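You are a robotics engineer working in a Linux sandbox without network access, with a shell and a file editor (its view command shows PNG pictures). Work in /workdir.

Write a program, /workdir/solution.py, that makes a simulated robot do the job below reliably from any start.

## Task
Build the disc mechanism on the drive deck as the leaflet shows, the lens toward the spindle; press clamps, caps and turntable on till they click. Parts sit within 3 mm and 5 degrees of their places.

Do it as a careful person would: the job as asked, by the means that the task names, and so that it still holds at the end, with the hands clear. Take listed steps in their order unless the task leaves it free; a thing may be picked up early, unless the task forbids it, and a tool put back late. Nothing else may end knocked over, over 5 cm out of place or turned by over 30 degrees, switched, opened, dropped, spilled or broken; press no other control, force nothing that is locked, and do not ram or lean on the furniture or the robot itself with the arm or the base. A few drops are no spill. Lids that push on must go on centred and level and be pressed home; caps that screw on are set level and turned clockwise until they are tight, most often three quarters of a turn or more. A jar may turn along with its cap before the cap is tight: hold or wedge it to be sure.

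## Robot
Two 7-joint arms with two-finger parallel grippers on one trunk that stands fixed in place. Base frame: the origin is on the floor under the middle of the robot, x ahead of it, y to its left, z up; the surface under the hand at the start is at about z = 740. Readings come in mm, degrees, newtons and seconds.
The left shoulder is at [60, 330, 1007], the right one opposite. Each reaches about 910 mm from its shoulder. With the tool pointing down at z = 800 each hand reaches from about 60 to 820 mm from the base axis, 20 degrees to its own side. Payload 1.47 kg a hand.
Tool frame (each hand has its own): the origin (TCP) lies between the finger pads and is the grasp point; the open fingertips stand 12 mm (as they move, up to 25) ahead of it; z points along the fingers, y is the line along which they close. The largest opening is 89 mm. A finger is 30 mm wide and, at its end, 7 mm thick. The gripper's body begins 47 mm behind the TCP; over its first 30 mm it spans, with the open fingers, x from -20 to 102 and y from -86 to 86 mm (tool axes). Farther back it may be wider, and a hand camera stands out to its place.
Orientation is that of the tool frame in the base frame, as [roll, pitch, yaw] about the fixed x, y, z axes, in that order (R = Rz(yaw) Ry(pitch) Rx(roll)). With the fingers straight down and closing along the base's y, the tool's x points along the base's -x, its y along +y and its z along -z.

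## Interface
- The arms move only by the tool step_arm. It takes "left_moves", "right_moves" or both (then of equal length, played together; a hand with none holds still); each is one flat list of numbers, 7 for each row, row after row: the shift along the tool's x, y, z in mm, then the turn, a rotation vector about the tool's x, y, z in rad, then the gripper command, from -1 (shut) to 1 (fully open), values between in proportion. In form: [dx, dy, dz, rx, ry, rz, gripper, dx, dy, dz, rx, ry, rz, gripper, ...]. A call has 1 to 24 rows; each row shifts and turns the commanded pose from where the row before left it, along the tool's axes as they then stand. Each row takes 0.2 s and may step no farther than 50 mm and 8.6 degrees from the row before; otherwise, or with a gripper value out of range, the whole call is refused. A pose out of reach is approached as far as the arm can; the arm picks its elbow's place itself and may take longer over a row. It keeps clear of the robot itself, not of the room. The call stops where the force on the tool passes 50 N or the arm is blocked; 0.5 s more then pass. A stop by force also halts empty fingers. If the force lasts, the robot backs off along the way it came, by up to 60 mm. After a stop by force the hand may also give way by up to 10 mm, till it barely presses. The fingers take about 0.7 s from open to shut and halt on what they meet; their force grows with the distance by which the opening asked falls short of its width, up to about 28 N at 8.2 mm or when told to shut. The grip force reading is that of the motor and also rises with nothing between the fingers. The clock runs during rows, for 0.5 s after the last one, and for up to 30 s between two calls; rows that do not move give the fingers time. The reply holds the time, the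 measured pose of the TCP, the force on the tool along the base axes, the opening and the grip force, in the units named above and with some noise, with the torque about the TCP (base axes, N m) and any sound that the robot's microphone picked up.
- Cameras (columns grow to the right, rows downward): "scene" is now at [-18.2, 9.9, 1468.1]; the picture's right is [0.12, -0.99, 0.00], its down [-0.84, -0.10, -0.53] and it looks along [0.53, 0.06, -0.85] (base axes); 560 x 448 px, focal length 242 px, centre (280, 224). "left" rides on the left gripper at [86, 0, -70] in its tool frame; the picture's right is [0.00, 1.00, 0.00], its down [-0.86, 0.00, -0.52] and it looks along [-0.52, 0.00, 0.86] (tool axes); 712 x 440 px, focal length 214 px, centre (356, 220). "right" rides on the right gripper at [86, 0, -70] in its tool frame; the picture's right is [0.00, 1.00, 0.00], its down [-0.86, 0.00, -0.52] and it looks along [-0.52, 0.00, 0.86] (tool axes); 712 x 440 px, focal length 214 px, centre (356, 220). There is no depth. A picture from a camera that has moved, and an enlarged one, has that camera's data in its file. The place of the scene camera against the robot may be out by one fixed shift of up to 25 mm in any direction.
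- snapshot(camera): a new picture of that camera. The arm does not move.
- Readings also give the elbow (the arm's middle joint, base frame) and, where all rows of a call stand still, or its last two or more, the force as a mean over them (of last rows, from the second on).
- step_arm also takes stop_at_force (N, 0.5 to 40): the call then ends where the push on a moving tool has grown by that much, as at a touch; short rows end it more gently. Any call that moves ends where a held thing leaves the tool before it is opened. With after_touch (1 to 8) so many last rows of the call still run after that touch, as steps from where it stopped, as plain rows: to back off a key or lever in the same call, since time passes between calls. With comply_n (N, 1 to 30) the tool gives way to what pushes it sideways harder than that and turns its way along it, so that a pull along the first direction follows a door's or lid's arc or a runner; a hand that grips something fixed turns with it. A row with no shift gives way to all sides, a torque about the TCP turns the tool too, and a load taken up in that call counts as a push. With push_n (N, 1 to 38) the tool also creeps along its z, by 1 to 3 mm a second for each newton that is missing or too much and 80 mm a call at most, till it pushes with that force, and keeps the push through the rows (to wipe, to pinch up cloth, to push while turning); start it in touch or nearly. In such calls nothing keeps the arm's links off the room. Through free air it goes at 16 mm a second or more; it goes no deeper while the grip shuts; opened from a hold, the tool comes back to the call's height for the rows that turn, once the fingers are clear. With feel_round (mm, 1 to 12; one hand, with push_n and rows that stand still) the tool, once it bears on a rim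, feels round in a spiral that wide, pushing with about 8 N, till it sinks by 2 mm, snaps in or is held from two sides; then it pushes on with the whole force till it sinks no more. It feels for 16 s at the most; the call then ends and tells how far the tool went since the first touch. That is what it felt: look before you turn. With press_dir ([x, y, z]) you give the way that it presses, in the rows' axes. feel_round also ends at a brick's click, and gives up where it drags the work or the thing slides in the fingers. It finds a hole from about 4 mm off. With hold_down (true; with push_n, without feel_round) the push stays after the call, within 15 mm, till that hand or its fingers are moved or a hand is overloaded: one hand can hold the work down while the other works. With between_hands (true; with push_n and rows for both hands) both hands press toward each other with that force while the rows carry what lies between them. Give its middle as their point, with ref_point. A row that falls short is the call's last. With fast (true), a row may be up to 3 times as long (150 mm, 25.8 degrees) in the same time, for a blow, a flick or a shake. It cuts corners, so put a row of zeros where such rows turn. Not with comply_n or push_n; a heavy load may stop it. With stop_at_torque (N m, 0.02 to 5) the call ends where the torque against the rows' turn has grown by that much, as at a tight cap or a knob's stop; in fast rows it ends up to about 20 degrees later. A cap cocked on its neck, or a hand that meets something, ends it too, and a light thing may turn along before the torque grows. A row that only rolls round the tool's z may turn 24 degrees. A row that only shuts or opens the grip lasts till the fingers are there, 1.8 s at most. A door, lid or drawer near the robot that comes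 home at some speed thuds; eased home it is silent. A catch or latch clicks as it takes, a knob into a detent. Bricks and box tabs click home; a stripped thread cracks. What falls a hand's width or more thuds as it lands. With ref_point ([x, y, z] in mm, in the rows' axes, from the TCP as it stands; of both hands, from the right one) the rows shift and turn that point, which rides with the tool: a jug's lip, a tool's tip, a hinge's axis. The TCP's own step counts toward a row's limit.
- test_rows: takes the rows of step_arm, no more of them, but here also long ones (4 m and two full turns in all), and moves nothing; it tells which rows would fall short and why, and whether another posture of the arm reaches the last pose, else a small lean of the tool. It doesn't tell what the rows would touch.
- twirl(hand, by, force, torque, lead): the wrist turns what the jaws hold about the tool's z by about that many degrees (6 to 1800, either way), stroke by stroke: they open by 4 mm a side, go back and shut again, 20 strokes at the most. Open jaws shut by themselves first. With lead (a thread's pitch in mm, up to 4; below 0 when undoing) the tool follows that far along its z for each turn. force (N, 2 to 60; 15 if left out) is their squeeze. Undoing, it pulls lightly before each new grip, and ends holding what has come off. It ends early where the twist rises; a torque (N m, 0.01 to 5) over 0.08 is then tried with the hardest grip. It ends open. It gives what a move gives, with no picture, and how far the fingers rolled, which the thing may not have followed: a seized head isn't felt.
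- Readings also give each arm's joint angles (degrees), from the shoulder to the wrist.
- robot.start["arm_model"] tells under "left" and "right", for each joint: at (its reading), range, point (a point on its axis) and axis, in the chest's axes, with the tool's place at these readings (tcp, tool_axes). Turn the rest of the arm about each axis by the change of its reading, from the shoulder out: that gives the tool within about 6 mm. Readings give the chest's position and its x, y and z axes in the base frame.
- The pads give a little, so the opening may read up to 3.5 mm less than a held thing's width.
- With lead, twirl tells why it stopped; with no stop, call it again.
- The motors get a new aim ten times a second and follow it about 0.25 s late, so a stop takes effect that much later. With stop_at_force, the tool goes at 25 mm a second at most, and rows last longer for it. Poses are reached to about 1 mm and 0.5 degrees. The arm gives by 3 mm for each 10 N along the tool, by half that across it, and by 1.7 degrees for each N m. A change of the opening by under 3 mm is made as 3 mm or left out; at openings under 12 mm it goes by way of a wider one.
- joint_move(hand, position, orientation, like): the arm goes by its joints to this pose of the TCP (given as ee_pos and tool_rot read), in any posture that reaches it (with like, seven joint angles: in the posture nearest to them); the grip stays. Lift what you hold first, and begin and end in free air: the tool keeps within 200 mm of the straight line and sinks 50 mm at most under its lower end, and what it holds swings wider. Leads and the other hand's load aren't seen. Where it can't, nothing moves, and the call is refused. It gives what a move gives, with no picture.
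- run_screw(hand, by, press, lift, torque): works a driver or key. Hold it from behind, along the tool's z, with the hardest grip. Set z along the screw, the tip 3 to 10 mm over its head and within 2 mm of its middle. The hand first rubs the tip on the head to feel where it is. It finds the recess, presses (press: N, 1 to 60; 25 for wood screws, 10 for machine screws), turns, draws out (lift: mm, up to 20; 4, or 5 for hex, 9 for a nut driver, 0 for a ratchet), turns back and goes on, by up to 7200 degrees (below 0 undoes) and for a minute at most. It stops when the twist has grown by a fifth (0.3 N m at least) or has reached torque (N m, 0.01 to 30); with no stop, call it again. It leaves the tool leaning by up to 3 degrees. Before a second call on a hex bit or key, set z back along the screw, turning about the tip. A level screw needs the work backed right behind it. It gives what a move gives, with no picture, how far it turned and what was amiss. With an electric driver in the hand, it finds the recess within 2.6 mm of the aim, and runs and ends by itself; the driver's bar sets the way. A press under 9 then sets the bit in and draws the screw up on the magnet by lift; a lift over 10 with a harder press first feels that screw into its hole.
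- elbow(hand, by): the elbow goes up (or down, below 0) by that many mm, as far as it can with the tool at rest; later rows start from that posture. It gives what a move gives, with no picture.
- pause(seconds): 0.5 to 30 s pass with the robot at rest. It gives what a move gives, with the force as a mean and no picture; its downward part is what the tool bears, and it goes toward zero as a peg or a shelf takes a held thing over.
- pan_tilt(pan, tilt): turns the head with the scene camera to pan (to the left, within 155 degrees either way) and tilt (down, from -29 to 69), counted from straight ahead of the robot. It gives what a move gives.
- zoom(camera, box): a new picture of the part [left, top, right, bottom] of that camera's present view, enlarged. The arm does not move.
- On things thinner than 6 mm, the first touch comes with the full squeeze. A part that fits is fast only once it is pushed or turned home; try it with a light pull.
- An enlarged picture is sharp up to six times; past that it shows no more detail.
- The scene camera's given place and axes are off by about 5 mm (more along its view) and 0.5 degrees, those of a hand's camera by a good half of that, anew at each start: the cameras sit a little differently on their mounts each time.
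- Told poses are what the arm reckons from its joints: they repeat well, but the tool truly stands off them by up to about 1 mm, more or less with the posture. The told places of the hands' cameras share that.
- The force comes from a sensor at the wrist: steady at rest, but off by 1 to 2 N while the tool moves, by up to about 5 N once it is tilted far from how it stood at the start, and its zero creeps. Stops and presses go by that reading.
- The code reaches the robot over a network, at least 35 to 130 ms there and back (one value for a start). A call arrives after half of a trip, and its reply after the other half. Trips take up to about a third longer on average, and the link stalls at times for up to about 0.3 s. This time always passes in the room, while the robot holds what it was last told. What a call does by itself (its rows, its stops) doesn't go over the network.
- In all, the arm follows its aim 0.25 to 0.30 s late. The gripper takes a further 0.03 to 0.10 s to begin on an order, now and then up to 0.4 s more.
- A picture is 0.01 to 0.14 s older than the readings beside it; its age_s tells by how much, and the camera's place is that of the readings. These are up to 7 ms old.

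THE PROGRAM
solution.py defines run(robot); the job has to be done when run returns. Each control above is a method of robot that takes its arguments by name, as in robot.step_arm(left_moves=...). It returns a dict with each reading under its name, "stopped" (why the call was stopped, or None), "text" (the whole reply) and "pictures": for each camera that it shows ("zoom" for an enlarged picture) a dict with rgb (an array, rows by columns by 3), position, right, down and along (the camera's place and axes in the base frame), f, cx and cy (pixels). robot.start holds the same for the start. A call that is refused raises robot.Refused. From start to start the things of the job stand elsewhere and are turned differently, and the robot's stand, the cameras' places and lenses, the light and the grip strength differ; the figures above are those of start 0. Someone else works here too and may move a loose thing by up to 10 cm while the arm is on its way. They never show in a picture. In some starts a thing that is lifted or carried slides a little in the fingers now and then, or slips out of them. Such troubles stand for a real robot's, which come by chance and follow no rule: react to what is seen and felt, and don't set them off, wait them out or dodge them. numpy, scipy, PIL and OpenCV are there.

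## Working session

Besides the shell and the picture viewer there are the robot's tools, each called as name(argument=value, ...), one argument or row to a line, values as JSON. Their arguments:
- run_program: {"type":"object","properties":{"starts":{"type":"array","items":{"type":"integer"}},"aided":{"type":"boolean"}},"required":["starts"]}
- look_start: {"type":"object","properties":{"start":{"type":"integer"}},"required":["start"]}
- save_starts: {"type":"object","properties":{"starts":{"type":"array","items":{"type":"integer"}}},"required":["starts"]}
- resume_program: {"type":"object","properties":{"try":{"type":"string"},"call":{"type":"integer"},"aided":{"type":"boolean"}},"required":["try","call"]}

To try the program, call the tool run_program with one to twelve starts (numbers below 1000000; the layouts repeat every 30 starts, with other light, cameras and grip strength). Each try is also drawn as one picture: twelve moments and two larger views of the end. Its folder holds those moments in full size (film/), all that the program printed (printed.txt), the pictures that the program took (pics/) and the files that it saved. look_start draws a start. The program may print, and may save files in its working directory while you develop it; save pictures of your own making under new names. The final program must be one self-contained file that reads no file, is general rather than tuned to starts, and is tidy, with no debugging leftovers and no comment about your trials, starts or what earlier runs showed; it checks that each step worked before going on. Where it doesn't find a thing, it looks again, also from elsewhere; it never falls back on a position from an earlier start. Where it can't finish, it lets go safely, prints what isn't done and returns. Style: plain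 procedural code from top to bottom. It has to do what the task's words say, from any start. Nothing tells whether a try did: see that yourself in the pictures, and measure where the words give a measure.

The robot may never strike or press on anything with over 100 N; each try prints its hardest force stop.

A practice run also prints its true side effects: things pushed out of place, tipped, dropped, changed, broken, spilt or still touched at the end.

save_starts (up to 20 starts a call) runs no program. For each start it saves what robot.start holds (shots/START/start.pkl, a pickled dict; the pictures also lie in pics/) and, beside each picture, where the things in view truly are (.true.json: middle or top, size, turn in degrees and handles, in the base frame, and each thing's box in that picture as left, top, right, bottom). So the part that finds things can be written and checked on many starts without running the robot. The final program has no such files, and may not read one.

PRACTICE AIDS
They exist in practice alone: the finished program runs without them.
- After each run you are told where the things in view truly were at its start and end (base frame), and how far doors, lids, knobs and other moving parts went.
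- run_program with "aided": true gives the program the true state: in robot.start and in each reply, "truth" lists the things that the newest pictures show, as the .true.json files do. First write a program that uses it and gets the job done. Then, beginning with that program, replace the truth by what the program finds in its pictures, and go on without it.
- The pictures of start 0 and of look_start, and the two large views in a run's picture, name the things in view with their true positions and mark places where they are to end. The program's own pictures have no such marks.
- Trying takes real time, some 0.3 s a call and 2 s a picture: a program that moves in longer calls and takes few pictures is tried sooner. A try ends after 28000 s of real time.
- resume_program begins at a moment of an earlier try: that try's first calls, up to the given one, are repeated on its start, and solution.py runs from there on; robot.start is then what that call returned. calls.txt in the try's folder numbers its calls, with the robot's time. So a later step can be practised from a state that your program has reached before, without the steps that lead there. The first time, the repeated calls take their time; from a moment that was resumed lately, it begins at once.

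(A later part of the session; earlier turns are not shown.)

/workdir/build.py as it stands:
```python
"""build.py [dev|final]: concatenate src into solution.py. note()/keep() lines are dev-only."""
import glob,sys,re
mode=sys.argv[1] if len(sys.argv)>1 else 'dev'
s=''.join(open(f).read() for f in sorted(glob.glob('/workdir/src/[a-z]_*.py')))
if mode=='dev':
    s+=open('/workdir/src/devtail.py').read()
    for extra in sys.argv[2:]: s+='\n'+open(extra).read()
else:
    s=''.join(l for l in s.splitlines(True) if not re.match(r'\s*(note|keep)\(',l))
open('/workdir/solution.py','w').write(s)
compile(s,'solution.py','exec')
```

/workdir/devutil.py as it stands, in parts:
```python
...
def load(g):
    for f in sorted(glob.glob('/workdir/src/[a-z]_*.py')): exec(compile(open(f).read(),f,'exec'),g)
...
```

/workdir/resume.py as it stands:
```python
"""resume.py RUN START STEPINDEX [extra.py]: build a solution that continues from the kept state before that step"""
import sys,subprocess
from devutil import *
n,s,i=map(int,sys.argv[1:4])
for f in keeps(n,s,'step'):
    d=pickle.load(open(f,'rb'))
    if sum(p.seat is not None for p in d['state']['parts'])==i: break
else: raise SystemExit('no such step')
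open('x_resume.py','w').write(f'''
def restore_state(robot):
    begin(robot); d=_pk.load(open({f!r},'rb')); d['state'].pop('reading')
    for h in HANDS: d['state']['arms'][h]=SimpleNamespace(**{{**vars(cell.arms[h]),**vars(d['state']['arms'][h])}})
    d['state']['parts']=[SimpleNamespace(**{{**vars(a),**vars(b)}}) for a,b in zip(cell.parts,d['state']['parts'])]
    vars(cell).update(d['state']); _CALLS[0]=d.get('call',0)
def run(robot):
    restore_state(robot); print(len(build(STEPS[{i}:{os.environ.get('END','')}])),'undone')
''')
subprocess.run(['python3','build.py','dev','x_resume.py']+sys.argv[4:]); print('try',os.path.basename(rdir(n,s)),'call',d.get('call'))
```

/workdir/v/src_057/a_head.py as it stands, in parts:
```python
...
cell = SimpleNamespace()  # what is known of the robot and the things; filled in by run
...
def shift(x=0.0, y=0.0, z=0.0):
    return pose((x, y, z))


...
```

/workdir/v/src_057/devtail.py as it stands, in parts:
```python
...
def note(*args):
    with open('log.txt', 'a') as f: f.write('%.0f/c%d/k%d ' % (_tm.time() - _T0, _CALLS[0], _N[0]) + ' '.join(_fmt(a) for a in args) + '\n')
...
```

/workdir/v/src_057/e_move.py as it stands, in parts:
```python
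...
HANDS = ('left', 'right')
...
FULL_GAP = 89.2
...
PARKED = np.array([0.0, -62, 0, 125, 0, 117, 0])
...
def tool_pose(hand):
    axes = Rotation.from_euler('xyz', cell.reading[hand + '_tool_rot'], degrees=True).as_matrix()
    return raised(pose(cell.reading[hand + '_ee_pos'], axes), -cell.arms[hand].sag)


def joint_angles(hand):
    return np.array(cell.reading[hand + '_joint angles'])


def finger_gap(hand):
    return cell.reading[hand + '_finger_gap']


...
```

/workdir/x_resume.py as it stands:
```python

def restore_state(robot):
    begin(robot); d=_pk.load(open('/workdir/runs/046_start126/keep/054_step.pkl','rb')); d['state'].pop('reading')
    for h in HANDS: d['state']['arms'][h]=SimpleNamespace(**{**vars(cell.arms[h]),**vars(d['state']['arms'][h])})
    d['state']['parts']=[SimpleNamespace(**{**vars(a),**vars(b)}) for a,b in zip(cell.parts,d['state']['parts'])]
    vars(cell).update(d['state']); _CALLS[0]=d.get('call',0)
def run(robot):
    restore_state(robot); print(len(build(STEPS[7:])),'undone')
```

```bash
cd /workdir && cat src/h_plan.py; cat src/z_run.py; cat src/devtail.py
```

```text
# ---------------------------------------------------------------- choosing grips

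def finger_room(tool, gaps, but):
    """The room that the fingers have at these openings, at the pose and on the way in to it."""
    points = np.vstack([finger_points(gap) for gap in gaps])
    points = place(tool, np.vstack([points, *[finger_points(max(gaps))[::2] - back * Z for back in (14, 30)]]))
    return room_for(points, things(but), 6), over_ground(points)


def strain(hand, tool, but):
    """How awkward the pose is for the arm; inf where it has no room or cannot reach."""
    if not within_reach(hand, tool, but) or not within_reach(hand, raised(tool @ shift(z=-25), 30), but):
        return np.inf
    joints = posture(hand, tool)
    return abs(joints[6]) / 150 + abs(joints[4]) / 40 + max(0, 55 - joints[3]) / 8


def over_origin(height, width, aside, pitch):
    """The tool over the origin, moved aside and pitched about its lower corner, which is at this height."""
    corner = -15 * np.sign(pitch)
    return shift(aside, 0, height) @ DOWN @ shift(x=corner) @ turn(Y, pitch) @ shift(-corner, 0, -tip_ahead(width))


def upright_grips(kind):
    """The grips from above, each with the tool's pose in the part's frame; pitched ones reach nearer and farther."""
    upright, step = (turn(Y, -90), 3) if kind == 'rail' else (np.eye(4), 5)
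    grips = []
    for rank, (width, height, yaws) in enumerate(HOLDS[kind]):
        ways = [(aside, 0) for aside in (np.arange(2.5, 44, 2.5) if width == RAIL_WIDTH else (4, 7.5, 11.5))]
        if rank == 0 and kind != 'rail':
            ways += [(8, -10), (10, -20)]
        ways = [(0, 0)] + [(side * aside, side * pitch) for aside, pitch in ways for side in (-1, 1)]
        grips += [SimpleNamespace(tool=upright @ turn(Z, degrees) @ over_origin(height, width, aside, pitch),
                                  width=width, cost=abs(aside) / 3 + abs(pitch) / 5 + step * rank)
                  for degrees in yaws for aside, pitch in ways]
    return grips


def crossings(kind, frame):
    """Where fingers can close across a part that lies anyhow: the direction, the width and the point of the part."""
    if kind == 'rail':
        found = [(frame[:3, 2], RAIL_LENGTH, 0 * Z)]
    elif kind == 'clamp':
        found = [(frame[:3, 1], 50, 2 * Z), (frame[:3, 1], 12, 9 * Z), (frame[:3, 2], 14, 7 * Z),
                 (frame[:3, 0], 9, 5 * Z), (frame[:3, 2], 4.2, (0, 20, 2)), (frame[:3, 2], 4.2, (0, -20, 2))]
    elif kind == 'pickup':
        found = [(frame[:3, 0], 28, 9 * Z), (frame[:3, 1], 52, 10 * Z)]
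    else:
        widest, hold = max(SHAPES[kind].cones, key=lambda cone: cone[2] + cone[4]), HOLDS[kind][0]
        places = [(2 * widest[2], (widest[3] + widest[5]) / 2 * Z)]
        if hold[0] < 2 * widest[2]:
            places.append((hold[0], (hold[1] + 5) * Z))
        on_end = abs(frame[2, 2]) > 0.99
        across = frame[:3, 0] if on_end else unit(np.cross(frame[:3, 2], Z))
        found = [(turn(frame[:3, 2], degrees)[:3, :3] @ across, *spot)
                 for degrees in (range(0, 180, 30) if on_end else (0, -20, 20)) for spot in places]
        if kind in ('cap', 'gear motor'):
            found.append((frame[:3, 2], round(SHAPES[kind].high[2]), SHAPES[kind].middle[2] * Z))
        elif kind != 'spindle motor':  # a disc, by its upper rim
            found.append((frame[:3, 2], 4.5, (widest[2] - 1) * unit(frame[2, :3] * (1 - Z)) + places[0][1]))
    level = [(across, width, point) for across, width, point in found if abs(across[2]) < (0.5 if width > 5 else 0.75)]
    return [(side * across, width, point) for across, width, point in level for side in (-1, 1)]


def deepest(tool, width, obstacles, margin):
    """How far, up to 7 mm, the fingers can go on from this pose and stay this much over the ground."""
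    fingers, depth = np.vstack([finger_points(width)[::3], finger_points(width + 5)]), 7
    while depth > 0:
        points = place(tool @ shift(z=depth), fingers)
        lack = -over_ground(points - margin * Z)
        lack = lack if lack > 0 else 1 - room_for(place(tool @ shift(z=depth), finger_points(width + 5)), obstacles, 2)
        if lack <= 0:
            break
        depth -= max(lack, 0.3)
    return depth


def overhangs(neighbour, kind, frame):
    """Whether such a part, lifted from this pose, would catch under the neighbour."""
    lifts = [inverse(neighbour.frame) @ raised(frame, height) for height in range(24)]
    apart = np.array([distances(SHAPES[neighbour.kind], place(lift, SHAPES[kind].points)) for lift in lifts])
    return ((apart[0] > 0) & (apart.min(0) < -1.2)).any()


def way_out(kind, frame):
    """The poses through which a pickup comes free that has its lower wing under a rail; else none."""
    rails = [part for part in cell.parts if part.kind == 'rail' and part.seat is not None]
    if kind != 'pickup' or frame[2, 2] < 0.8 or not any(overhangs(rail, kind, frame) for rail in rails):
        return []
    upper = np.sign(frame[2, 1])
    lip = shift(0, -25.6 * upper, 4)
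    steep = frame @ lip @ turn(X, upper * (30 - angle(frame[:3, 2], Z))) @ inverse(lip)
    return [steep @ shift(y=upper * along) for along in (2.5, 17)]


def wing_grips(frame):
    """The grips across the upper wing of a pickup that lies aslant."""
    wing = shift(y=31.5 * np.sign(frame[2, 1]))
    return [SimpleNamespace(tool=wing @ turn(Z, degrees) @ over_origin(8.8, 20, 0, 0), width=20, cost=0)
            for degrees in (90, 270)]


def righting_grips(part, frame):
    """Grips across a part that leans or lies on its side or head, such that tilting the tool stands it up."""
    kind, grips = part.kind, []
    obstacles = [(SHAPES[kind], frame)] + things(part)
    for across, width, point in crossings(kind, frame):
        forward = unit(np.cross(across, -Z))
        above = pose(place(frame, point), np.column_stack([forward, across, np.cross(forward, across)]))
        for pitch, aside in [(0, 13.8), (0, -13.8), (15, 11.5), *product((0, -15, -30), (11.5, 8, 0, -8, -11.5))]:
            tool = above @ turn(Y, pitch) @ shift(aside, 0, -tip_ahead(width))
            depth = deepest(tool, width, obstacles, 0.3 if kind == 'rail' else 1.2)
            if depth > (1 if kind == 'rail' else 2):
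                grip = SimpleNamespace(tool=inverse(frame) @ tool @ shift(z=depth), width=width)
                grip.cost = (setting_down(kind, inverse(grip.tool), width)[0] + 4 / depth
                             + (abs(aside) / 8 if kind != 'clamp' else 20 / width) + 4 * (abs(aside) > 12))
                grips.append(grip)
    return grips


def setting_down(kind, held, width):
    """How to set down a part that is held in this pose, as nearly upright as the hand can tilt without dropping it.

    Gives the cost of the tilt and drop that are left, and the tool's pose over a spot at the origin.
    """
    points, found = place(held, SHAPES[kind].points), []
    for pitch in range(-30, 61, 5):
        tool = DOWN @ turn(Y, pitch)
        up = tool[2, :3]
        lowest_finger, lowest_part = (finger_points(width) @ up).min(), (points @ up).min()
        tilt = abs(angle(held[:3, 2], up) - 90 * (kind == 'rail'))
        if kind == 'clamp' and tilt > 70 and abs(held[:3, 1] @ up) > abs(held[:3, 0] @ up):
            tilt = 180  # from its end it topples onto its tab
        found.append((tilt / 5 + 1.5 * max(0, lowest_part - lowest_finger) + abs(pitch) / 200,
                      shift(*-middle_of(kind, tool @ held)[:2], -min(lowest_finger, lowest_part)) @ tool))
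    return min(found, key=lambda entry: entry[0])


def seat_poses(kind, seat):
    """All the poses in which the part is home, in the deck's frame."""
    yaws = {'pickup': [0], 'rail': [0, 180], 'clamp': [0, 180]}.get(kind, ALL_ROUND)
    return [pose(seat[:3, 3]) @ turn(Z, degrees) @ pose(axes=seat[:3, :3]) for degrees in yaws]


def release_pose(home, width):
    """Where the part is let go: fingers on a rail's ends have to stay over the stops of its grooves."""
    return raised(home, 4.2 if width == RAIL_LENGTH else 0)


def release_gap(width):
    return max(width + 5, LEAST_GAP)


def drop_gap(width):
    return min(width + 12, FULL_GAP)


def best_seating(hand, part, seat, grip):
    """The cost of setting the part in with this grip, and the part's pose on the deck for that."""
    found = []
    for home in seat_poses(part.kind, seat):
        key = (hand, *(home @ grip.tool)[:3].round(2).ravel())
        if key not in cell.seatings:
            tool = cell.deck @ release_pose(home, grip.width) @ grip.tool
            room = finger_room(tool, (grip.width, release_gap(grip.width)), part)[0]
            ease = room + 5 * (grip.width == RAIL_LENGTH)
            cell.seatings[key] = 6 / ease + strain(hand, tool, part) if room > 0.4 else np.inf
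        found.append((cell.seatings[key], home))
    return min(found, key=lambda entry: entry[0])


def best_taking(hand, part, tool, width):
    """The cost of taking the part with the tool in this pose, and the opening to come down with."""
    found = []
    for spare in (12, 8, 5):
        opening = min(max(width + spare, LEAST_GAP), FULL_GAP)
        room, height = finger_room(tool, (width, opening), part)
        if room > 0.8 and height > {RAIL_WIDTH: -0.9, RAIL_LENGTH: -0.2}.get(width, 0.3):
            found.append((8 / room + (16 / spare if width > 4 else spare / 4), opening))
    if not found:
        return np.inf, None
    return min(found)[0] + strain(hand, tool, part), min(found)[1]


def past_trouble(part, hand, tool):
    """The cost that earlier failures lay on this hand, and on grips that are turned or as deep as this one."""
    return sum(1.5 + 3 * (angle(tool[:3, 1], failed[:3, 1]) < 25) + 1.2 * (abs(tool[2, 3] - failed[2, 3]) < 1.2)
               for by, failed in part.failed if by == hand)


def times_turned(part, frame, width):
    """How often the part has been taken across this width from such a tilt, only to be set down again."""
    return sum(width == across and abs(tilt - angle(frame[:3, 2], Z)) < 20 for across, tilt in part.turnings)


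def choose_grip(part, frame, seat):
    """The best way to take the part from this pose: straight to its seat, or else to set it down better first."""
    upright = [grip for grip in upright_grips(part.kind) if (frame @ grip.tool)[2, 2] < -0.75]
    best = SimpleNamespace(cost=np.inf)
    for direct in (True, False) if seat is not None else (False,):
        detour = 0 if direct else 12
        if way_out(part.kind, frame):
            grips = [] if direct else wing_grips(frame)
        else:
            grips = upright + ([] if direct or best.cost < detour else righting_grips(part, frame))
        for grip, hand in product(sorted(grips, key=lambda grip: grip.cost), HANDS):
            tool = frame @ grip.tool
            cost = detour + grip.cost + cell.arms[hand].parked + past_trouble(part, hand, tool)
            if cost + 3.5 > best.cost or np.linalg.norm(from_shoulder(hand, tool[:3, 3])[:2]) > 820:
                continue
            seating, home = 1 + 4 * times_turned(part, frame, grip.width), None
            if direct:
                seating, home = best_seating(hand, part, seat, grip)
            if cost + seating + 2.5 >= best.cost:
                continue
            taking, opening = best_taking(hand, part, tool, grip.width)
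            if cost + seating + taking < best.cost:
                best = SimpleNamespace(cost=cost + seating + taking, hand=hand, tool=grip.tool, width=grip.width,
                                       opening=opening, home=home)
    return best if best.cost < np.inf else None


def free_spots(hand, part, held, width, reach):
    """Tool poses, with their strain, that set the part down on the mat within this reach of the other arm's shoulder.

    Spots that are near, have room and lie far from the table's edge come first.
    """
    over_spot, tried = setting_down(part.kind, held, width)[1], []
    grid = np.mgrid[-130:131:10, -350:351:10, 0:1].reshape(3, -1).T
    grid = grid[np.linalg.norm(from_shoulder(other(hand), place(cell.mat, grid))[:, :2], axis=1) < reach]
    spots, risk = place(cell.mat, grid), 3 * np.maximum(-50 - grid[:, 0], 0)
    room = np.min([distances(model, place(inverse(frame), spots + 5 * Z)) for model, frame in things(part)], axis=0)
    for index in np.argsort(np.linalg.norm(spots - part.frame[:3, 3], axis=1) - 10 * np.minimum(room, 60) + risk):
        spot = spots[index]
        if room[index] > SHAPES[part.kind].radius + 6 and all(np.linalg.norm(spot - before) > 35 for before in tried):
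            tried.append(spot)
            tools = [pose(spot) @ turn(Z, degrees) @ over_spot for degrees in ALL_ROUND]
            rated = [(strain(hand, tool, part), tool) for tool in tools
                     if finger_room(tool, (width, drop_gap(width)), part)[0] > 4]
            rated = sorted((entry for entry in rated if entry[0] < np.inf), key=lambda entry: entry[0])
            while rated:
                yield rated[0]
                rated = [entry for entry in rated if angle(entry[1][:3, 1], rated[0][1][:3, 1]) > 80]


def rated_spots(hand, part, held, width, seat, reach):
    """A few free spots, each with its cost, the tool's pose and whether the part goes straight home from there."""
    found, onward = [], {}
    for cost, tool in free_spots(hand, part, held, width, reach):
        frame = landed(part.kind, tool @ held)
        key = tuple(frame[:3, 0 if part.kind in ('clamp', 'pickup') else 2:].round(1).ravel())
        if key in onward:  # the grip found for another spot may not do here
            cost += 2
        else:
            onward[key] = choose_grip(part, frame, seat)
        if onward[key]:
            found.append((cost + onward[key].cost, tool, onward[key].home is not None))
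        if len(found) > 2 and min(entry[0] for entry in found) < 12 + len(onward):
            break
    return found


def best_spots(hand, part, held, width, seat):
    """Poses of the tool that set the part down such that either hand takes it well again, the best first."""
    found = rated_spots(hand, part, held, width, seat, np.inf)
    if seat is not None and not any(entry[2] for entry in found):
        found += [(cost + 3, tool) for cost, tool, _ in rated_spots(hand, part, held, width, seat, EASY_REACH)]
    return [entry[1] for entry in sorted(found, key=lambda entry: entry[0])]


def landed(kind, frame):
    """Where a part that is let go in this pose should come to lie."""
    axis = frame[:3, 0 if kind == 'clamp' and abs(frame[2, 2]) < 0.7 else 2]
    resting = aligning(axis, axis * (Z if kind == 'clamp' or abs(axis[2]) > 0.7 else 1 - Z)) @ frame
    return set_on(SHAPES[kind], unrolled(kind, resting), middle_of(kind, frame), MAT_Z)


# ---------------------------------------------------------------- the job

def begin(robot):
    cell.robot, cell.reading, cell.clicked = robot, robot.start, False
    cell.mat, cell.deck, cell.leaflet, cell.deck_seen = None, None, None, False
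    cell.arms, cell.seatings = {}, {}
    cell.blanks, cell.leads = {kind: [] for kind in SHAPES}, {kind: [] for kind in SHAPES}
    cell.parts = [SimpleNamespace(kind=kind, frame=None, seat=None, lifted=False, missed_at=None, faint=0,
                                  failed=[], turnings=[]) for kind, _, _ in STEPS]
    chest = pose(robot.start['chest position'], np.array(robot.start['chest axes']).T)
    for hand in HANDS:
        model = robot.start['arm_model'][hand]
        cell.arms[hand] = SimpleNamespace(
            chest=chest, joints=np.radians(model['at']), points=np.array(model['point']),
            axes=unit(np.array(model['axis'])), tool=pose(model['tcp'], np.array(model['tool_axes']).T),
            opening=FULL_GAP, parked=False, holds=None, grip=None, width=0, taken_at=None,
            sag=0.0, mount=np.eye(4), sightings=[], white=np.ones(3))
        cell.arms[hand].aim = tool_pose(hand)


def both_views():
    hold_still()
    return [hand_view(hand, cell.robot.snapshot(camera=hand)['pictures'][hand]) for hand in HANDS]


def get_bearings():
    """Find mat, leaflet and deck, looking again from further out till each hand has made out the deck."""
    views = both_views()
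    scene = make_view(cell.robot.snapshot(camera='scene')['pictures']['scene'])
    if cell.mat is None:
        find_mat(views, scene)
    for outward in (0, 12, -12):
        for hand in HANDS[::-1]:
            rise_clear(hand)
            gain_room(hand)
            swing_clear(hand, READY + outward * np.array([0, 1, 0, -1, 0, 0, 1]))
            cell.arms[hand].parked = False
        views += both_views()
        keep('overview', views)
        if find_mat(views, scene):
            find_leaflet(views)
            find_deck(views)
            cell.deck_seen = any([study_deck(hand) for hand in HANDS])
        if cell.deck_seen:
            break
    return cell.deck_seen


def feel_height(hand):
    """Touch the deck's bare top lightly, to learn how far the tool truly stands under its told height."""
    arm, standing = cell.arms[hand], over_origin(0, LEAST_GAP, 0, 0)
    tool = min((cell.deck @ BARE_SPOT @ turn(Z, degrees) @ standing for degrees in (0, 30, 180, 210)),
               key=lambda tool: strain(hand, tool, None))
    set_opening(hand, LEAST_GAP)
    if not within_reach(hand, tool) or not travel(hand, raised(tool, 10)):
        return
    unloaded = tool_force(hand)[2]
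    for _ in range(12):
        move(hand, raised(arm.aim, -1.6))
        if tool_force(hand)[2] - unloaded > 4:
            arm.sag = tool_pose(hand)[2, 3] - tool[2, 3]
            arm.chest, arm.aim = raised(arm.chest, -arm.sag), raised(arm.aim, -arm.sag)
            note('sag', hand, arm.sag, tool_force(hand)[2] - unloaded)
            break
    move(hand, raised(arm.aim, 70))


def survey():
    """Look the table over with both hands, to place mat and leaflet exactly and to find the parts."""
    views = []
    for hand in HANDS[::-1]:
        feel_height(hand)
        views += [hiding(view, [(DECK_BLOCK, cell.deck)]) for view in sweep(hand)]
    cell.mat = fit(views, MAT_TOP, cell.mat, (6, 4, 3, 2, 1.5, 1, 0.7), lying_flat(cell.mat))[0]
    fit_leaflet(views, cell.leaflet)
    identify(views, False)


def build(steps):
    """Do the steps in their order. Gives those that are left undone."""
    for index, (kind, seat, entry) in enumerate(steps):
        keep('step', [])
        try:
            done = assemble(kind, seat, entry)
        except cell.robot.Refused as refusal:
            print('A call was refused:', refusal)
            done = False
        note('STEP', kind, done)
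        if not done:
            return steps[index:]
    return []


def still_sits(part):
    """Look, from several sides if need be, whether the part is still in its seat."""
    for hand in sorted(HANDS, key=lambda hand: cell.arms[hand].parked):
        for tool in viewpoints(hand, part.frame[:3, 3], 160, 40)[::3]:
            if travel(hand, tool) and sits(hand, part, part.seat):
                return True
    return False


def check_pickup():
    """The pickup lies loose on its rails: put it back if later steps have shifted it. Gives what is left undone."""
    pickup = next(part for part in cell.parts if part.kind == 'pickup')
    if still_sits(pickup):
        return []
    pickup.seat = None
    return build([step for step in STEPS if step[0] == 'pickup'])


def run(robot):
    begin(robot)
    undone = STEPS
    if get_bearings():
        survey()
        undone = build(STEPS) or check_pickup()
    for hand in HANDS:
        if cell.arms[hand].holds:
            set_down(hand, cell.arms[hand].holds, [])
        park(hand)
    print('Not fitted: ' + ', '.join(kind for kind, _, _ in undone) if undone else 'The mechanism is built.')


import pickle as _pk, time as _tm, copy as _cp, os as _os
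_T0 = _tm.time(); _N = [0]
def _fmt(a):
    if isinstance(a, (float, np.floating)): return '%.2f' % a
    if isinstance(a, np.ndarray) and a.shape == (4, 4): return 'pose(%s z%s h%.1f)' % (_fmt(a[:3, 3]), _fmt(a[:3, 2]), heading(a))
    if isinstance(a, np.ndarray) and a.shape == (6,): return '[%s | %s]' % (' '.join('%.2f' % v for v in a[:3]), ' '.join('%.2f' % v for v in np.degrees(a[3:])))
    if isinstance(a, (np.ndarray, list, tuple)): return '[' + ' '.join(_fmt(v) for v in a) + ']'
    return str(a)
def note(*args):
    with open('log.txt', 'a') as f: f.write('%.0f/c%d/k%d ' % (_tm.time() - _T0, _CALLS[0], _N[0]) + ' '.join(_fmt(a) for a in args) + '\n')
def keep(tag, views, **extra):
    vs = [SimpleNamespace(**{**vars(v), 'blurred': {}, 'rgb': cv2.imencode('.jpg', v.rgb, [cv2.IMWRITE_JPEG_QUALITY, 96, cv2.IMWRITE_JPEG_SAMPLING_FACTOR, cv2.IMWRITE_JPEG_SAMPLING_FACTOR_444])[1]}) for v in views]
    state = {k: v for k, v in vars(cell).items() if k not in ('robot', 'reading')}
    state['reading'] = {k: v for k, v in cell.reading.items() if k != 'pictures'}
    _N[0] += 1
    _os.makedirs('keep', exist_ok=True)
    _pk.dump(dict(tag=tag, views=vs, state=state, call=_CALLS[0], **extra), open('keep/%03d_%s.pkl' % (_N[0], tag), 'wb'))
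class _Spy:
    """logs every call that stops or says something unusual"""
    def __init__(self, robot): self._r = robot; self.start = robot.start; self.Refused = robot.Refused
    def __getattr__(self, name):
        f = getattr(self._r, name)
        def call(**k):
            _CALLS[0] += 1
            try: r = f(**k)
            except self._r.Refused as e:
                note('  !refused', name, str(e)[:300]); raise
            if name not in ('zoom', 'snapshot'):
                extra = [l for l in r['text'].splitlines() if l.strip() and not l.startswith(('clock', 'left_', 'right_', 'chest', 'head pan', 'stops so far', 'stopped')) and 'joints allow' not in l]
                if r.get('stopped') or extra: note('  !call %d' % _CALLS[0], name, str(r.get('stopped')).split('; the commanded')[0].replace('the force on the tool changed by as much as was asked', 'touch'), ' / '.join(extra)[:400])
            if r.get('truth'): _TRUTH[:] = r['truth']
            return r
        return call
_CALLS = [0]; _TRUTH = []
_begin = begin
def begin(robot): _begin(_Spy(robot))
```

```bash
cd /workdir && cat q22.py; cat src/e_move.py | sed -n 1,140p; sed -n 425,440p runs/058_start217/calls.txt
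```

```text
from devutil import *
import json,devutil
for f in keeps(59,217,'step'):
    restore(f)
    if sum(p.seat is not None for p in cell.parts)==7: break
def V(n,hand='right'):
    j=json.load(open('runs/058_start217/pics/%d_zoom.json'%n)); j['rgb']=cv2.imread('runs/058_start217/pics/%d_zoom.png'%n)[:,:,::-1].copy()
    return hand_view(hand,j) if 0 else SimpleNamespace(**{**vars(make_view(j,cell.arms[hand].mount)),'hand':hand})
if __name__=='__main__':
    vs=[V(484),V(487)]
    deck,s=deck_in_views(vs,cell.deck); print(offset(deck,cell.deck).round(2),s); put_deck(deck)
    def show(t,f,*a):
        l=inverse(cell.deck)@f; print(t,l[:3,3].round(1),l[:3,2].round(2),round(heading(l)),np.round(a,2),'rests',rests('pickup',f,2.5),'taken',spot_taken('pickup',f,cell.parts[7]),'like %.2f'%likeness(vs,'pickup',f))
    p=place(cell.deck,[70,-10,35])
    sc,f,su=exact_pose(vs,'pickup',p,1200); show('found',f,sc,su)
    g=cell.deck@shift(74,-11,24)@turn(Z,-4)@turn(X,-12)
    f,su=fit(vs,SHAPES['pickup'],g,(4,3,2,1.4,1,.7,.5,.3,.2,.15)); show('guided',f,su); np.save('v/hooked.npy',inverse(cell.deck)@f)
    cell.parts[7].frame=f; cell.seatings={}
    print([ (round(room_for(place(f,SHAPES['pickup'].points),[(SHAPES[q.kind],q.frame)]),1),overhangs(q,'pickup',f)) for q in cell.parts if q.kind=='rail'])
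    sc,f,su=exact_pose(vs,'pickup',p,1200); part=cell.parts[7]; part.frame=f
    print([(inverse(cell.deck)@w)[:3,2:].round(2).T.tolist() for w in way_out('pickup',f)])
    for g in wing_grips(f): print(np.round(finger_room(f@g.tool,(20,25),part),1),[round(strain(h,f@g.tool,part),1) for h in HANDS])
    pl=choose_grip(part,f,STEPS[7][1]); print(pl and (pl.hand,pl.cost,pl.opening))
    if pl: print(len(best_spots(pl.hand,part,inverse(pl.tool),20,STEPS[7][1])))
# ---------------------------------------------------------------- the arms

HANDS = ('left', 'right')
SIDE = {'left': 1, 'right': -1}
DOWN = turn(Y, 180)  # fingers straight down, camera toward the robot
FULL_GAP = 89.2
LEAST_GAP = 12.5  # smaller openings are reached only by way of a wider one
GIVE = 0.3  # mm by which the arm gives for each newton along the tool
EASY_REACH = 650  # level distance from the shoulder
READY = np.array([0.0, -35, 0, 135, 0, 80, 80])
PARKED = np.array([0.0, -62, 0, 125, 0, 117, 0])


def other(hand):
    return HANDS[1 - HANDS.index(hand)]


def arm_chain(hand, joints):
    """The tool's pose at these joint angles (rad), with a point on each joint's axis and the axis."""
    arm = cell.arms[hand]
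    chain, points, axes = arm.chest, [], []
    for point, axis, change in zip(arm.points, arm.axes, joints - arm.joints):
        points.append(place(chain, point))
        axes.append(chain[:3, :3] @ axis)
        about = cv2.Rodrigues(axis * change)[0]
        chain = chain @ pose(point - about @ point, about)
    return chain @ arm.tool, np.array(points), np.array(axes)


def from_shoulder(hand, position):
    return position - place(cell.arms[hand].chest, cell.arms[hand].points[0])


def posture(hand, tool):
    """Joint angles (degrees) with the elbow up that reach the pose well inside their ranges, or None."""
    upright = aligning(tool[:3, 2], -Z) @ tool
    toward = np.degrees(np.arctan2(*from_shoulder(hand, place(tool, [0, 0, -250]))[1::-1]))
    roll = SIDE[hand] * (heading(upright) - toward)
    joints = np.radians([-SIDE[hand] * toward, 20, 0, 105, 0, 55, (roll + 180) % 360 - 180])
    for _ in range(30):
        reached, points, axes = arm_chain(hand, joints)
        error = np.r_[offset(tool, reached) * [1, 1, 1, 300, 300, 300], -100 * joints[2]]
        if np.abs(error).max() < 0.01:
            joints = (np.degrees(joints) + 180) % 360 - 180
            inside = 20 < joints[3] < 178 and abs(joints[4]) < 110 and -80 < joints[5] < 150 and abs(joints[6]) < 163
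            return joints if inside else None
        slope = np.r_[np.cross(axes, reached[:3, 3] - points).T, 300 * axes.T, 100 * np.eye(7)[2:3]]
        step = np.linalg.solve(slope.T @ slope + 100 * np.eye(7), slope.T @ error)
        joints = joints + step * min(1, 0.5 / np.abs(step).max())
    return None


def tool_pose(hand):
    axes = Rotation.from_euler('xyz', cell.reading[hand + '_tool_rot'], degrees=True).as_matrix()
    return raised(pose(cell.reading[hand + '_ee_pos'], axes), -cell.arms[hand].sag)


def joint_angles(hand):
    return np.array(cell.reading[hand + '_joint angles'])


def finger_gap(hand):
    return cell.reading[hand + '_finger_gap']


def tool_force(hand):
    return np.array(cell.reading[hand + '_force'])


def waypoints(start, goal, step):
    """Poses a row apart on the straight way from the start to the goal."""
    whole = offset(goal, start)
    count = int(np.ceil(max(np.linalg.norm(whole[:3]) / step, np.linalg.norm(whole[3:]) / 0.13) - 1e-3))
    return [nudged(start, whole * (row + 1) / count) for row in range(count)]


def rows_through(hand, poses):
    arm, rows = cell.arms[hand], []
    for before, after in zip([arm.aim] + poses, poses):
        relative = inverse(before) @ after
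        rows += [*relative[:3, 3], *rotation_vector(relative[:3, :3]), 2 * arm.opening / FULL_GAP - 1]
    return {hand + '_moves': [float(value) for value in rows]}


def heed(reading):
    cell.reading = reading
    cell.clicked |= 'snap' in reading['text'] or 'click' in reading['text']


def hold_still():
    heed(cell.robot.pause(seconds=0.5))


def play(hand, poses, **options):
    """Take the tool through the poses. Tells whether it ran to the end without a stop."""
    arm = cell.arms[hand]
    for first in range(0, len(poses), 24):
        piece = poses[first:first + 24]
        heed(cell.robot.step_arm(**rows_through(hand, piece), **options))
        arm.aim = piece[-1]
        behind = np.linalg.norm(offset(tool_pose(hand), arm.aim).reshape(2, 3), axis=1) * [1, 100]
        if cell.reading['stopped'] or behind.max() > 3 + 2 * GIVE * np.linalg.norm(tool_force(hand)):
            arm.aim = tool_pose(hand)
            return False
    return True


def move(hand, goal, step=45.0, **options):
    """A short straight move."""
    return play(hand, waypoints(cell.arms[hand].aim, goal, step), **options)


def creep(hand, goal, slow):
    """A straight move, slow over so many last mm, that ends at a touch."""
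    aim = cell.arms[hand].aim
    near = pose(slow * unit(aim[:3, 3] - goal[:3, 3])) @ goal
    play(hand, waypoints(aim, near, 4) + waypoints(near, goal, 1), stop_at_force=6)


def set_opening(hand, gap):
    arm = cell.arms[hand]
    if arm.opening != min(gap, FULL_GAP):
        arm.opening = float(min(gap, FULL_GAP))
        play(hand, [arm.aim] * 2)


def settle(hand, goal):
    """Take out what the tool is still short of a pose that it has nearly reached. Tells whether it is there."""
    for _ in range(4):
        error = offset(goal, tool_pose(hand))
        if np.linalg.norm(error[:3] * [1, 1, 0.5]) < 0.3 and np.linalg.norm(error[3:]) < 0.008:
            break
        move(hand, nudged(cell.arms[hand].aim, error))
        if cell.reading['stopped']:
            return False
    return np.linalg.norm(offset(goal, tool_pose(hand))[:3]) < 2


def swing(hand, joints, halvings=2):
    """Go by the joints into this posture, in halves if that is refused. Tells whether the arm got there."""
425 549.8 s pause
426 550.0 s zoom
427 550.9 s step_arm
428 553.1 s step_arm
429 554.4 s step_arm
430 555.6 s step_arm
431 557.1 s step_arm
432 558.4 s step_arm
433 561.0 s joint_move
434 564.9 s step_arm
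435 567.6 s joint_move
436 570.4 s joint_move
437 572.3 s joint_move
438 573.4 s pause
439 573.5 s zoom
440 574.7 s step_arm
```

```bash
cd /workdir && export OMP_NUM_THREADS=1 OPENBLAS_NUM_THREADS=1 && cat > x_hook.py <<'EOF'
_restore0 = restore_state
def restore_state(robot):
    _restore0(robot)
    for h in HANDS:
        cell.arms[h].aim = tool_pose(h); cell.arms[h].opening = float(min(max(finger_gap(h), 0), FULL_GAP)); cell.arms[h].holds = None
        cell.arms[h].parked = bool(np.abs(joint_angles(h)[[1,3]] - PARKED[[1,3]]).max() < 8)
        note('arm', h, joint_angles(h), finger_gap(h), cell.arms[h].parked)
    cell.parts[7].frame = cell.deck @ shift(64, -10, 26); cell.parts[7].lifted = True
EOF
END=8 python3 resume.py 59 217 7 x_hook.py
```

```text
try 059_start217 call 403
```

resume_program(
  try="058_start217",
  call=434,
)

```text
start 217: the program ran to its end; ended at 694 s after 74 calls; force stops 0; side effects: none; picture: runs/067_start217/film.png
truly, at the start (base frame, mm): drive deck middle [526.0, 37.0, 777.0], turned 96.0 degrees; silver spindle motor middle [390.0, -243.0, 760.0], turned 45.0 degrees; gold gear motor middle [508.0, -320.0, 759.0], turned -170.0 degrees; gold gear motor middle [471.0, -169.0, 759.0], turned -163.0 degrees; large cream gear middle [392.0, 436.0, 753.0], turned -31.0 degrees; white gear middle [503.0, 268.0, 755.0], turned 90.0 degrees; orange gear middle [397.0, 299.0, 755.0], turned -51.0 degrees; small blue gear middle [321.0, 110.0, 752.0], turned -21.0 degrees; steel guide rail middle [380.0, -82.0, 750.0], turned 121.0 degrees; steel guide rail middle [644.0, -286.0, 750.0], turned 96.0 degrees; laser pickup middle [422.0, -340.0, 756.0], turned -71.0 degrees; red gear cap middle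 [560.0, 367.0, 754.0], turned -123.0 degrees; red gear cap middle [447.0, 273.0, 754.0], turned -180.0 degrees; green rail clamp middle [561.0, -243.0, 752.0], turned -39.0 degrees; green rail clamp middle [364.0, -137.0, 752.0], turned -28.0 degrees; black turntable middle [322.0, 350.0, 755.0], turned 167.0 degrees
truly, at the end (base frame, mm): drive deck middle [526.0, 37.0, 777.0], turned 96.0 degrees; silver spindle motor middle [536.0, 39.0, 780.0], turned 128.0 degrees; gold gear motor middle [479.0, 120.0, 779.0], turned -105.0 degrees; gold gear motor middle [579.0, -46.0, 779.0], turned -173.0 degrees; large cream gear middle [392.0, 436.0, 753.0], turned -31.0 degrees; white gear middle [503.0, 268.0, 755.0], turned 90.0 degrees; orange gear middle [397.0, 300.0, 755.0], turned -51.0 degrees; small blue gear middle [321.0, 110.0, 752.0], turned -21.0 degrees; steel guide rail middle [509.0, 100.0, 780.0], turned 96.0 degrees; steel guide rail middle [549.0, 103.0, 780.0], turned 96.0 degrees; laser pickup middle [529.0, 102.0, 783.0], turned 96.0 degrees; red gear cap middle [560.0, 367.0, 754.0], turned -123.0 degrees; red gear cap middle [447.0, 273.0, 754.0], turned -180.0 degrees; green rail clamp middle [526.0, 135.0, 789.0], turned -84.0 degrees; green rail clamp middle [533.0, 68.0, 789.0], turned -84.0 degrees; black turntable middle [322.0, 350.0, 755.0], turned 167.0 degrees
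0 undone
```

```bash
cd /workdir; cut -c1-220 runs/067_start217/log.txt | head -60
```

```text
563/c403/k0 arm left [0.50 -62.00 0.00 125.00 -0.20 117.00 -17.30] 28.50 True
563/c403/k0 arm right [41.20 36.10 2.00 78.00 -1.50 65.80 -52.90] 30.00 False
579/c409/k2 examine pickup 3.83 0.32 0.51 pose([525.88 116.16 794.56] z[0.44 0.03 -0.90] h-84.7) [0.00 0.00 0.00 | 0.00 0.00 0.00] 1200
603/c414/k3 candidate pickup 4.55 pose([681.59 41.66 753.60] z[-0.64 0.77 -0.00] h130.0) False
603/c414/k3 candidate pickup 1.64 pose([663.10 40.14 759.40] z[-0.43 0.87 0.25] h2.3) True
603/c414/k3 candidate pickup 1.38 pose([696.82 34.41 740.00] z[0.00 0.00 1.00] h40.0) True
603/c414/k3 candidate pickup 0.70 pose([677.80 35.81 740.00] z[0.00 0.00 1.00] h-40.0) True
603/c414/k3 searched pickup pose([681.59 41.66 753.60] z[-0.64 0.77 -0.00] h130.0)
625/c422/k4 examine pickup 4.80 0.55 0.71 pose([681.10 41.88 755.26] z[-0.64 0.77 -0.00] h41.0) [0.00 0.00 0.00 | 0.00 0.00 0.00] 0
630/c422/k4 examine pickup 5.67 0.55 0.71 pose([681.08 41.87 755.26] z[-0.64 0.77 -0.00] h41.0) [0.00 0.00 0.00 | 0.00 0.00 0.00] 1200
630/c422/k4 planned []
630/c422/k4 plan left 31.79 57 False pose([665.71 63.15 771.11] z[0.08 -0.27 -0.96] h131.6)
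640/c427/k4 last look 0.87 [0.29 -0.41 0.01 | 0.16 -0.43 -0.19]
644/c432/k5 down [0.20 -0.14 0.73 | 0.09 -0.41 0.45] [1.40 -0.30 -0.50]
648/c434/k5 gripped 52.20 26.50 [1.30 -0.30 0.10] [0.20 -0.04 0.83 | 0.03 -0.33 0.43]
650/c435/k5 set down pose([604.74 216.32 780.95] z[0.84 -0.22 -0.50] h-15.0) [9.21 43.49 0.00 138.49 -5.69 -61.95 -0.23]
652/c437/k5   !refused joint_move it found no way there; nothing moved
667/c441/k5   !call 441 step_arm stopped in row 6 (left hand): touch 
667/c441/k5 touch [-0.34 -0.02 2.60 | -0.05 -0.19 0.10] [4.00 -1.20 -0.50]
682/c452/k6 examine pickup 7.57 0.64 0.67 pose([613.03 214.00 747.84] z[-0.01 0.00 1.00] h164.6) [0.00 0.00 0.00 | 0.00 0.00 0.00] 0
682/c452/k6 planned []
682/c452/k6 plan left 5.27 64 True pose([612.89 214.04 773.11] z[0.00 -0.00 -1.00] h-15.4)
686/c455/k6 last look 0.86 [-0.03 0.43 0.01 | -0.03 -0.16 -0.05]
689/c458/k7 down [0.44 -0.46 0.53 | 0.32 0.02 -0.06] [0.40 0.30 -0.20]
694/c460/k7 gripped 52.20 27.70 [0.50 0.40 0.20] [0.44 -0.56 0.73 | 0.32 0.02 -0.06]
705/c466/k7 in hand [0.70 0.70] [0.24 -0.23 -0.24 | -0.00 0.10 0.01]
707/c468/k8 deck 0.70 [0.65 0.97 -0.02 | 0.02 0.10 -0.59]
713/c472/k9 lowered [0.29 0.62 -0.15 | 0.09 -0.28 0.17] [0.20 1.10 3.20]
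719/c477/k9 deck 0.69 [0.05 -0.18 -0.20 | 0.02 0.07 0.02]
719/c477/k10 sits [0.85 0.83 0.41] [0.25 0.23 0.30 | 0.63 -0.15 -0.11]
719/c477/k11 STEP pickup True
```

View /workdir/runs/067_start217/film.png

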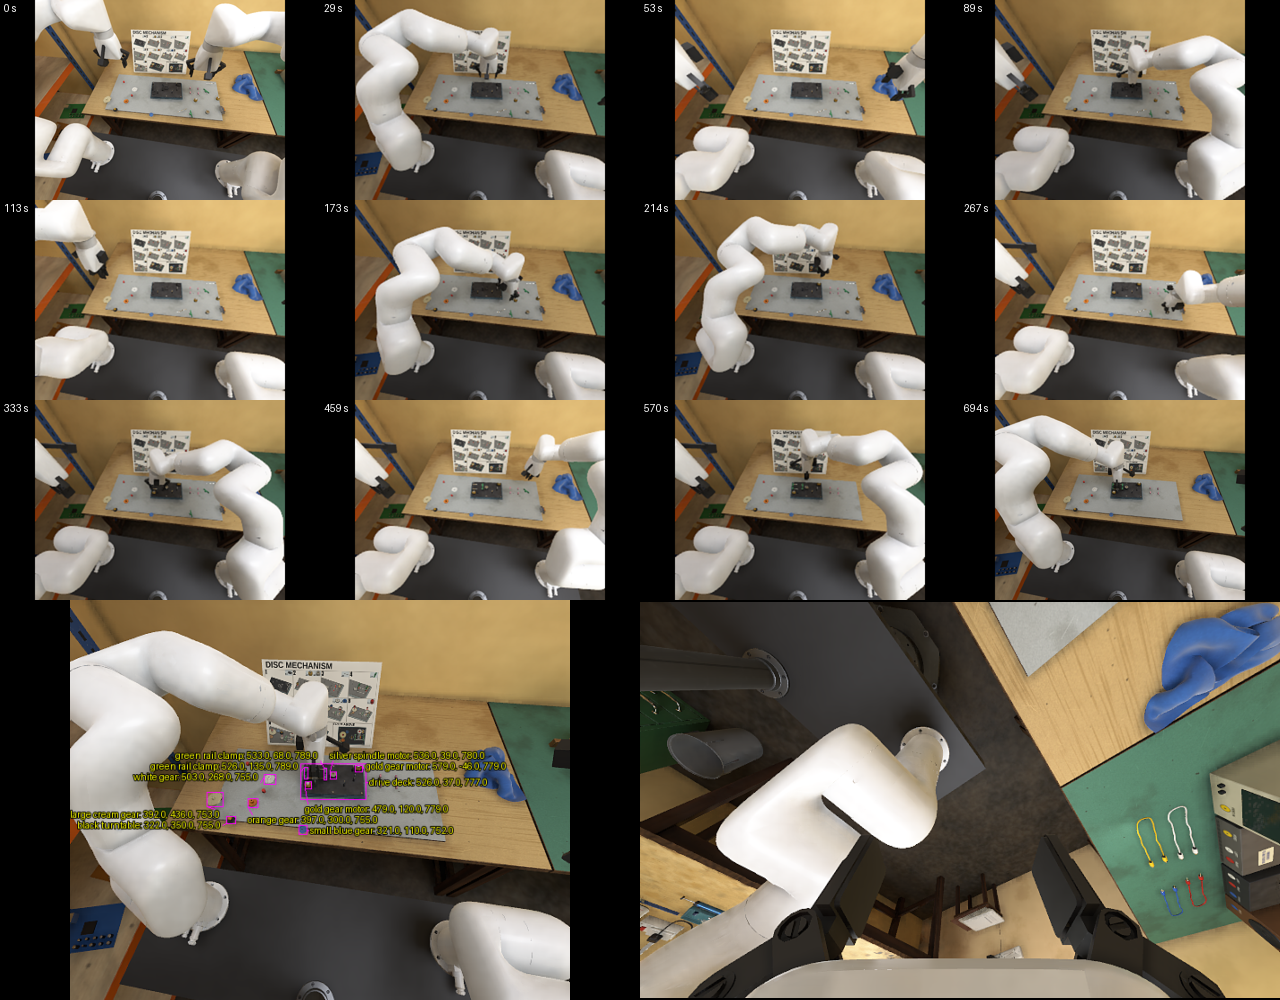

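```bash
cd /workdir; cat runs/058_start217/printed.txt; sed -n 434,520p runs/058_start217/calls.txt | awk '{printf "%s:%s ", $1, $4}'; echo; wc -l runs/058_start217/calls.txt; ls runs/058_start217/pics | grep png | awk -F_ '$1>=420 && $1<520' | tr '\n' ' '; cat mont.py | head -20
```

```text
The pickup slipped out of the fingers; looking for it.
Not fitted: pickup, cream gear, orange gear, white gear, blue gear, cap, cap, turntable
434:step_arm 435:joint_move 436:joint_move 437:joint_move 438:pause 439:zoom 440:step_arm 441:pause 442:zoom 443:joint_move 444:step_arm 445:pause 446:zoom 447:zoom 448:joint_move 449:pause 450:zoom 451:step_arm 452:pause 453:zoom 454:joint_move 455:pause 456:zoom 457:step_arm 458:pause 459:zoom 460:joint_move 461:pause 462:zoom 463:step_arm 464:pause 465:zoom 466:joint_move 467:pause 468:zoom 469:zoom 470:joint_move 471:pause 472:zoom 473:step_arm 474:pause 475:zoom 476:joint_move 477:pause 478:zoom 479:step_arm 480:pause 481:zoom 482:joint_move 483:pause 484:zoom 485:step_arm 486:pause 487:zoom 488:joint_move 489:pause 490:zoom 491:step_arm 492:pause 493:zoom 494:joint_move 495:pause 496:zoom 497:zoom 498:joint_move 499:pause 500:zoom 501:step_arm 502:pause 503:zoom 504:joint_move 505:pause 506:zoom 507:step_arm 508:pause 509:zoom 510:joint_move 511:pause 512:zoom 513:step_arm 514:pause 515:zoom 516:joint_move 517:pause 518:zoom 519:step_arm 520:pause 
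617 runs/058_start217/calls.txt
426_zoom.png 429_zoom.png 433_zoom.png 444_zoom.png 445_zoom.png 446_zoom.png 461_zoom.png 465_zoom.png 470_zoom.png 484_zoom.png 487_zoom.png 491_zoom.png 492_zoom.png 496_zoom.png 499_zoom.png 503_zoom.png 506_zoom.png 510_zoom.png 513_zoom.png 516_zoom.png 517_zoom.png import sys,cv2,numpy as np,glob
# usage: mont.py out cols scale [r] files...
out,cols,sc=sys.argv[1],int(sys.argv[2]),float(sys.argv[3]); fs=sys.argv[4:]
rot=False
if fs[0]=='r': rot=True; fs=fs[1:]
ims=[]
for f in fs:
    im=cv2.imread(f)
    if rot: im=im[::-1,::-1].copy()
    im=cv2.resize(im,None,fx=sc,fy=sc,interpolation=cv2.INTER_AREA if sc<1 else cv2.INTER_CUBIC)
    cv2.putText(im,f.split('/')[-1][:-4],(4,14),0,.45,(0,0,255),1)
    ims.append(im)
H=max(i.shape[0] for i in ims); W=max(i.shape[1] for i in ims)
ims=[np.pad(i,((0,H-i.shape[0]),(0,W-i.shape[1]),(0,0))) for i in ims]
while len(ims)%cols: ims.append(np.zeros_like(ims[0]))
cv2.imwrite(out,np.vstack([np.hstack(ims[i:i+cols]) for i in range(0,len(ims),cols)]))
```

```bash
cd /workdir && export OMP_NUM_THREADS=1 OPENBLAS_NUM_THREADS=1 && tail -3 runs/067_start217/calls.txt; ls runs/067_start217/keep; python3 -c "
import numpy as np; print(np.load('v/hooked.npy').round(2))"; python3 q22.py; grep -n "pickup" src/c_models.py
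```

```text
505 694.0 s pause
506 694.1 s zoom
507 694.2 s zoom
001_step.pkl
002_examine.pkl
003_search.pkl
004_examine.pkl
005_last.pkl
006_examine.pkl
007_last.pkl
008_held.pkl
009_deck.pkl
010_deck.pkl
011_placed.pkl
[[ 1.000e+00  7.000e-02  2.000e-02  7.394e+01]
 [-7.000e-02  9.800e-01  1.900e-01 -1.194e+01]
 [-1.000e-02 -1.900e-01  9.800e-01  2.262e+01]
 [ 0.000e+00  0.000e+00  0.000e+00  1.000e+00]]
[ 0.52  1.51 -1.06 -0.   -0.01 -0.01] 0.6067789366954448
found [ 73.8 -13.   22.7] [0.03 0.24 0.97] -4 [8.07 0.64] rests True taken False like 0.88
guided [ 73.9 -11.9  22.6] [0.02 0.19 0.98] -4 [0.54] rests True taken False like 0.89
[(np.float64(-0.4), np.True_), (np.float64(-0.0), np.False_)]
[[[0.05, 0.5, 0.87], [73.83, -13.58, 30.97]], [[0.05, 0.5, 0.87], [72.96, -26.11, 38.21]]]
[ 1.1 15.9] [np.float64(0.6), np.float64(0.7)]
[ 1.1 15.9] [np.float64(1.3), np.float64(1.2)]
('right', np.float64(23.89732954691833), 25)
3
50:    'pickup': shape(box(-13.6, 13.6, -14.9, 14.9, 0, 18, 'steel') + box(-10, 10, -25.8, 25.8, 8.2, 11.9, 'steel')
63:MARK = {'gear motor': 'gold', 'clamp': 'green', 'pickup': 'orange', 'cream gear': 'cream', 'orange gear': 'orange',
66:               'gear motor': 4.5, 'pickup': 4.5, 'white gear': 4, 'spindle motor': 3.3, 'rail': 2.8}  # plainest first
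72:    'pickup': [(np.eye(4), range(0, 360, 8))], 'cap': [UPRIGHT, UPSIDE_DOWN]}
78:    'pickup': [(turn(*tilt), range(0, 360, 10)) for tilt in ((X, 90), (X, 270), (Y, 90), (Y, 176), (Y, 270))],
89:    'pickup': [(52, 3, (0, 180)), (30, 12.5, (0, 180)), (28, 9.5, (90, 270))],
96:    + [('clamp', shift(x, -10, 34), 8) for x in SADDLES_X] + [('pickup', shift(64, -10, 26), 8)]
```

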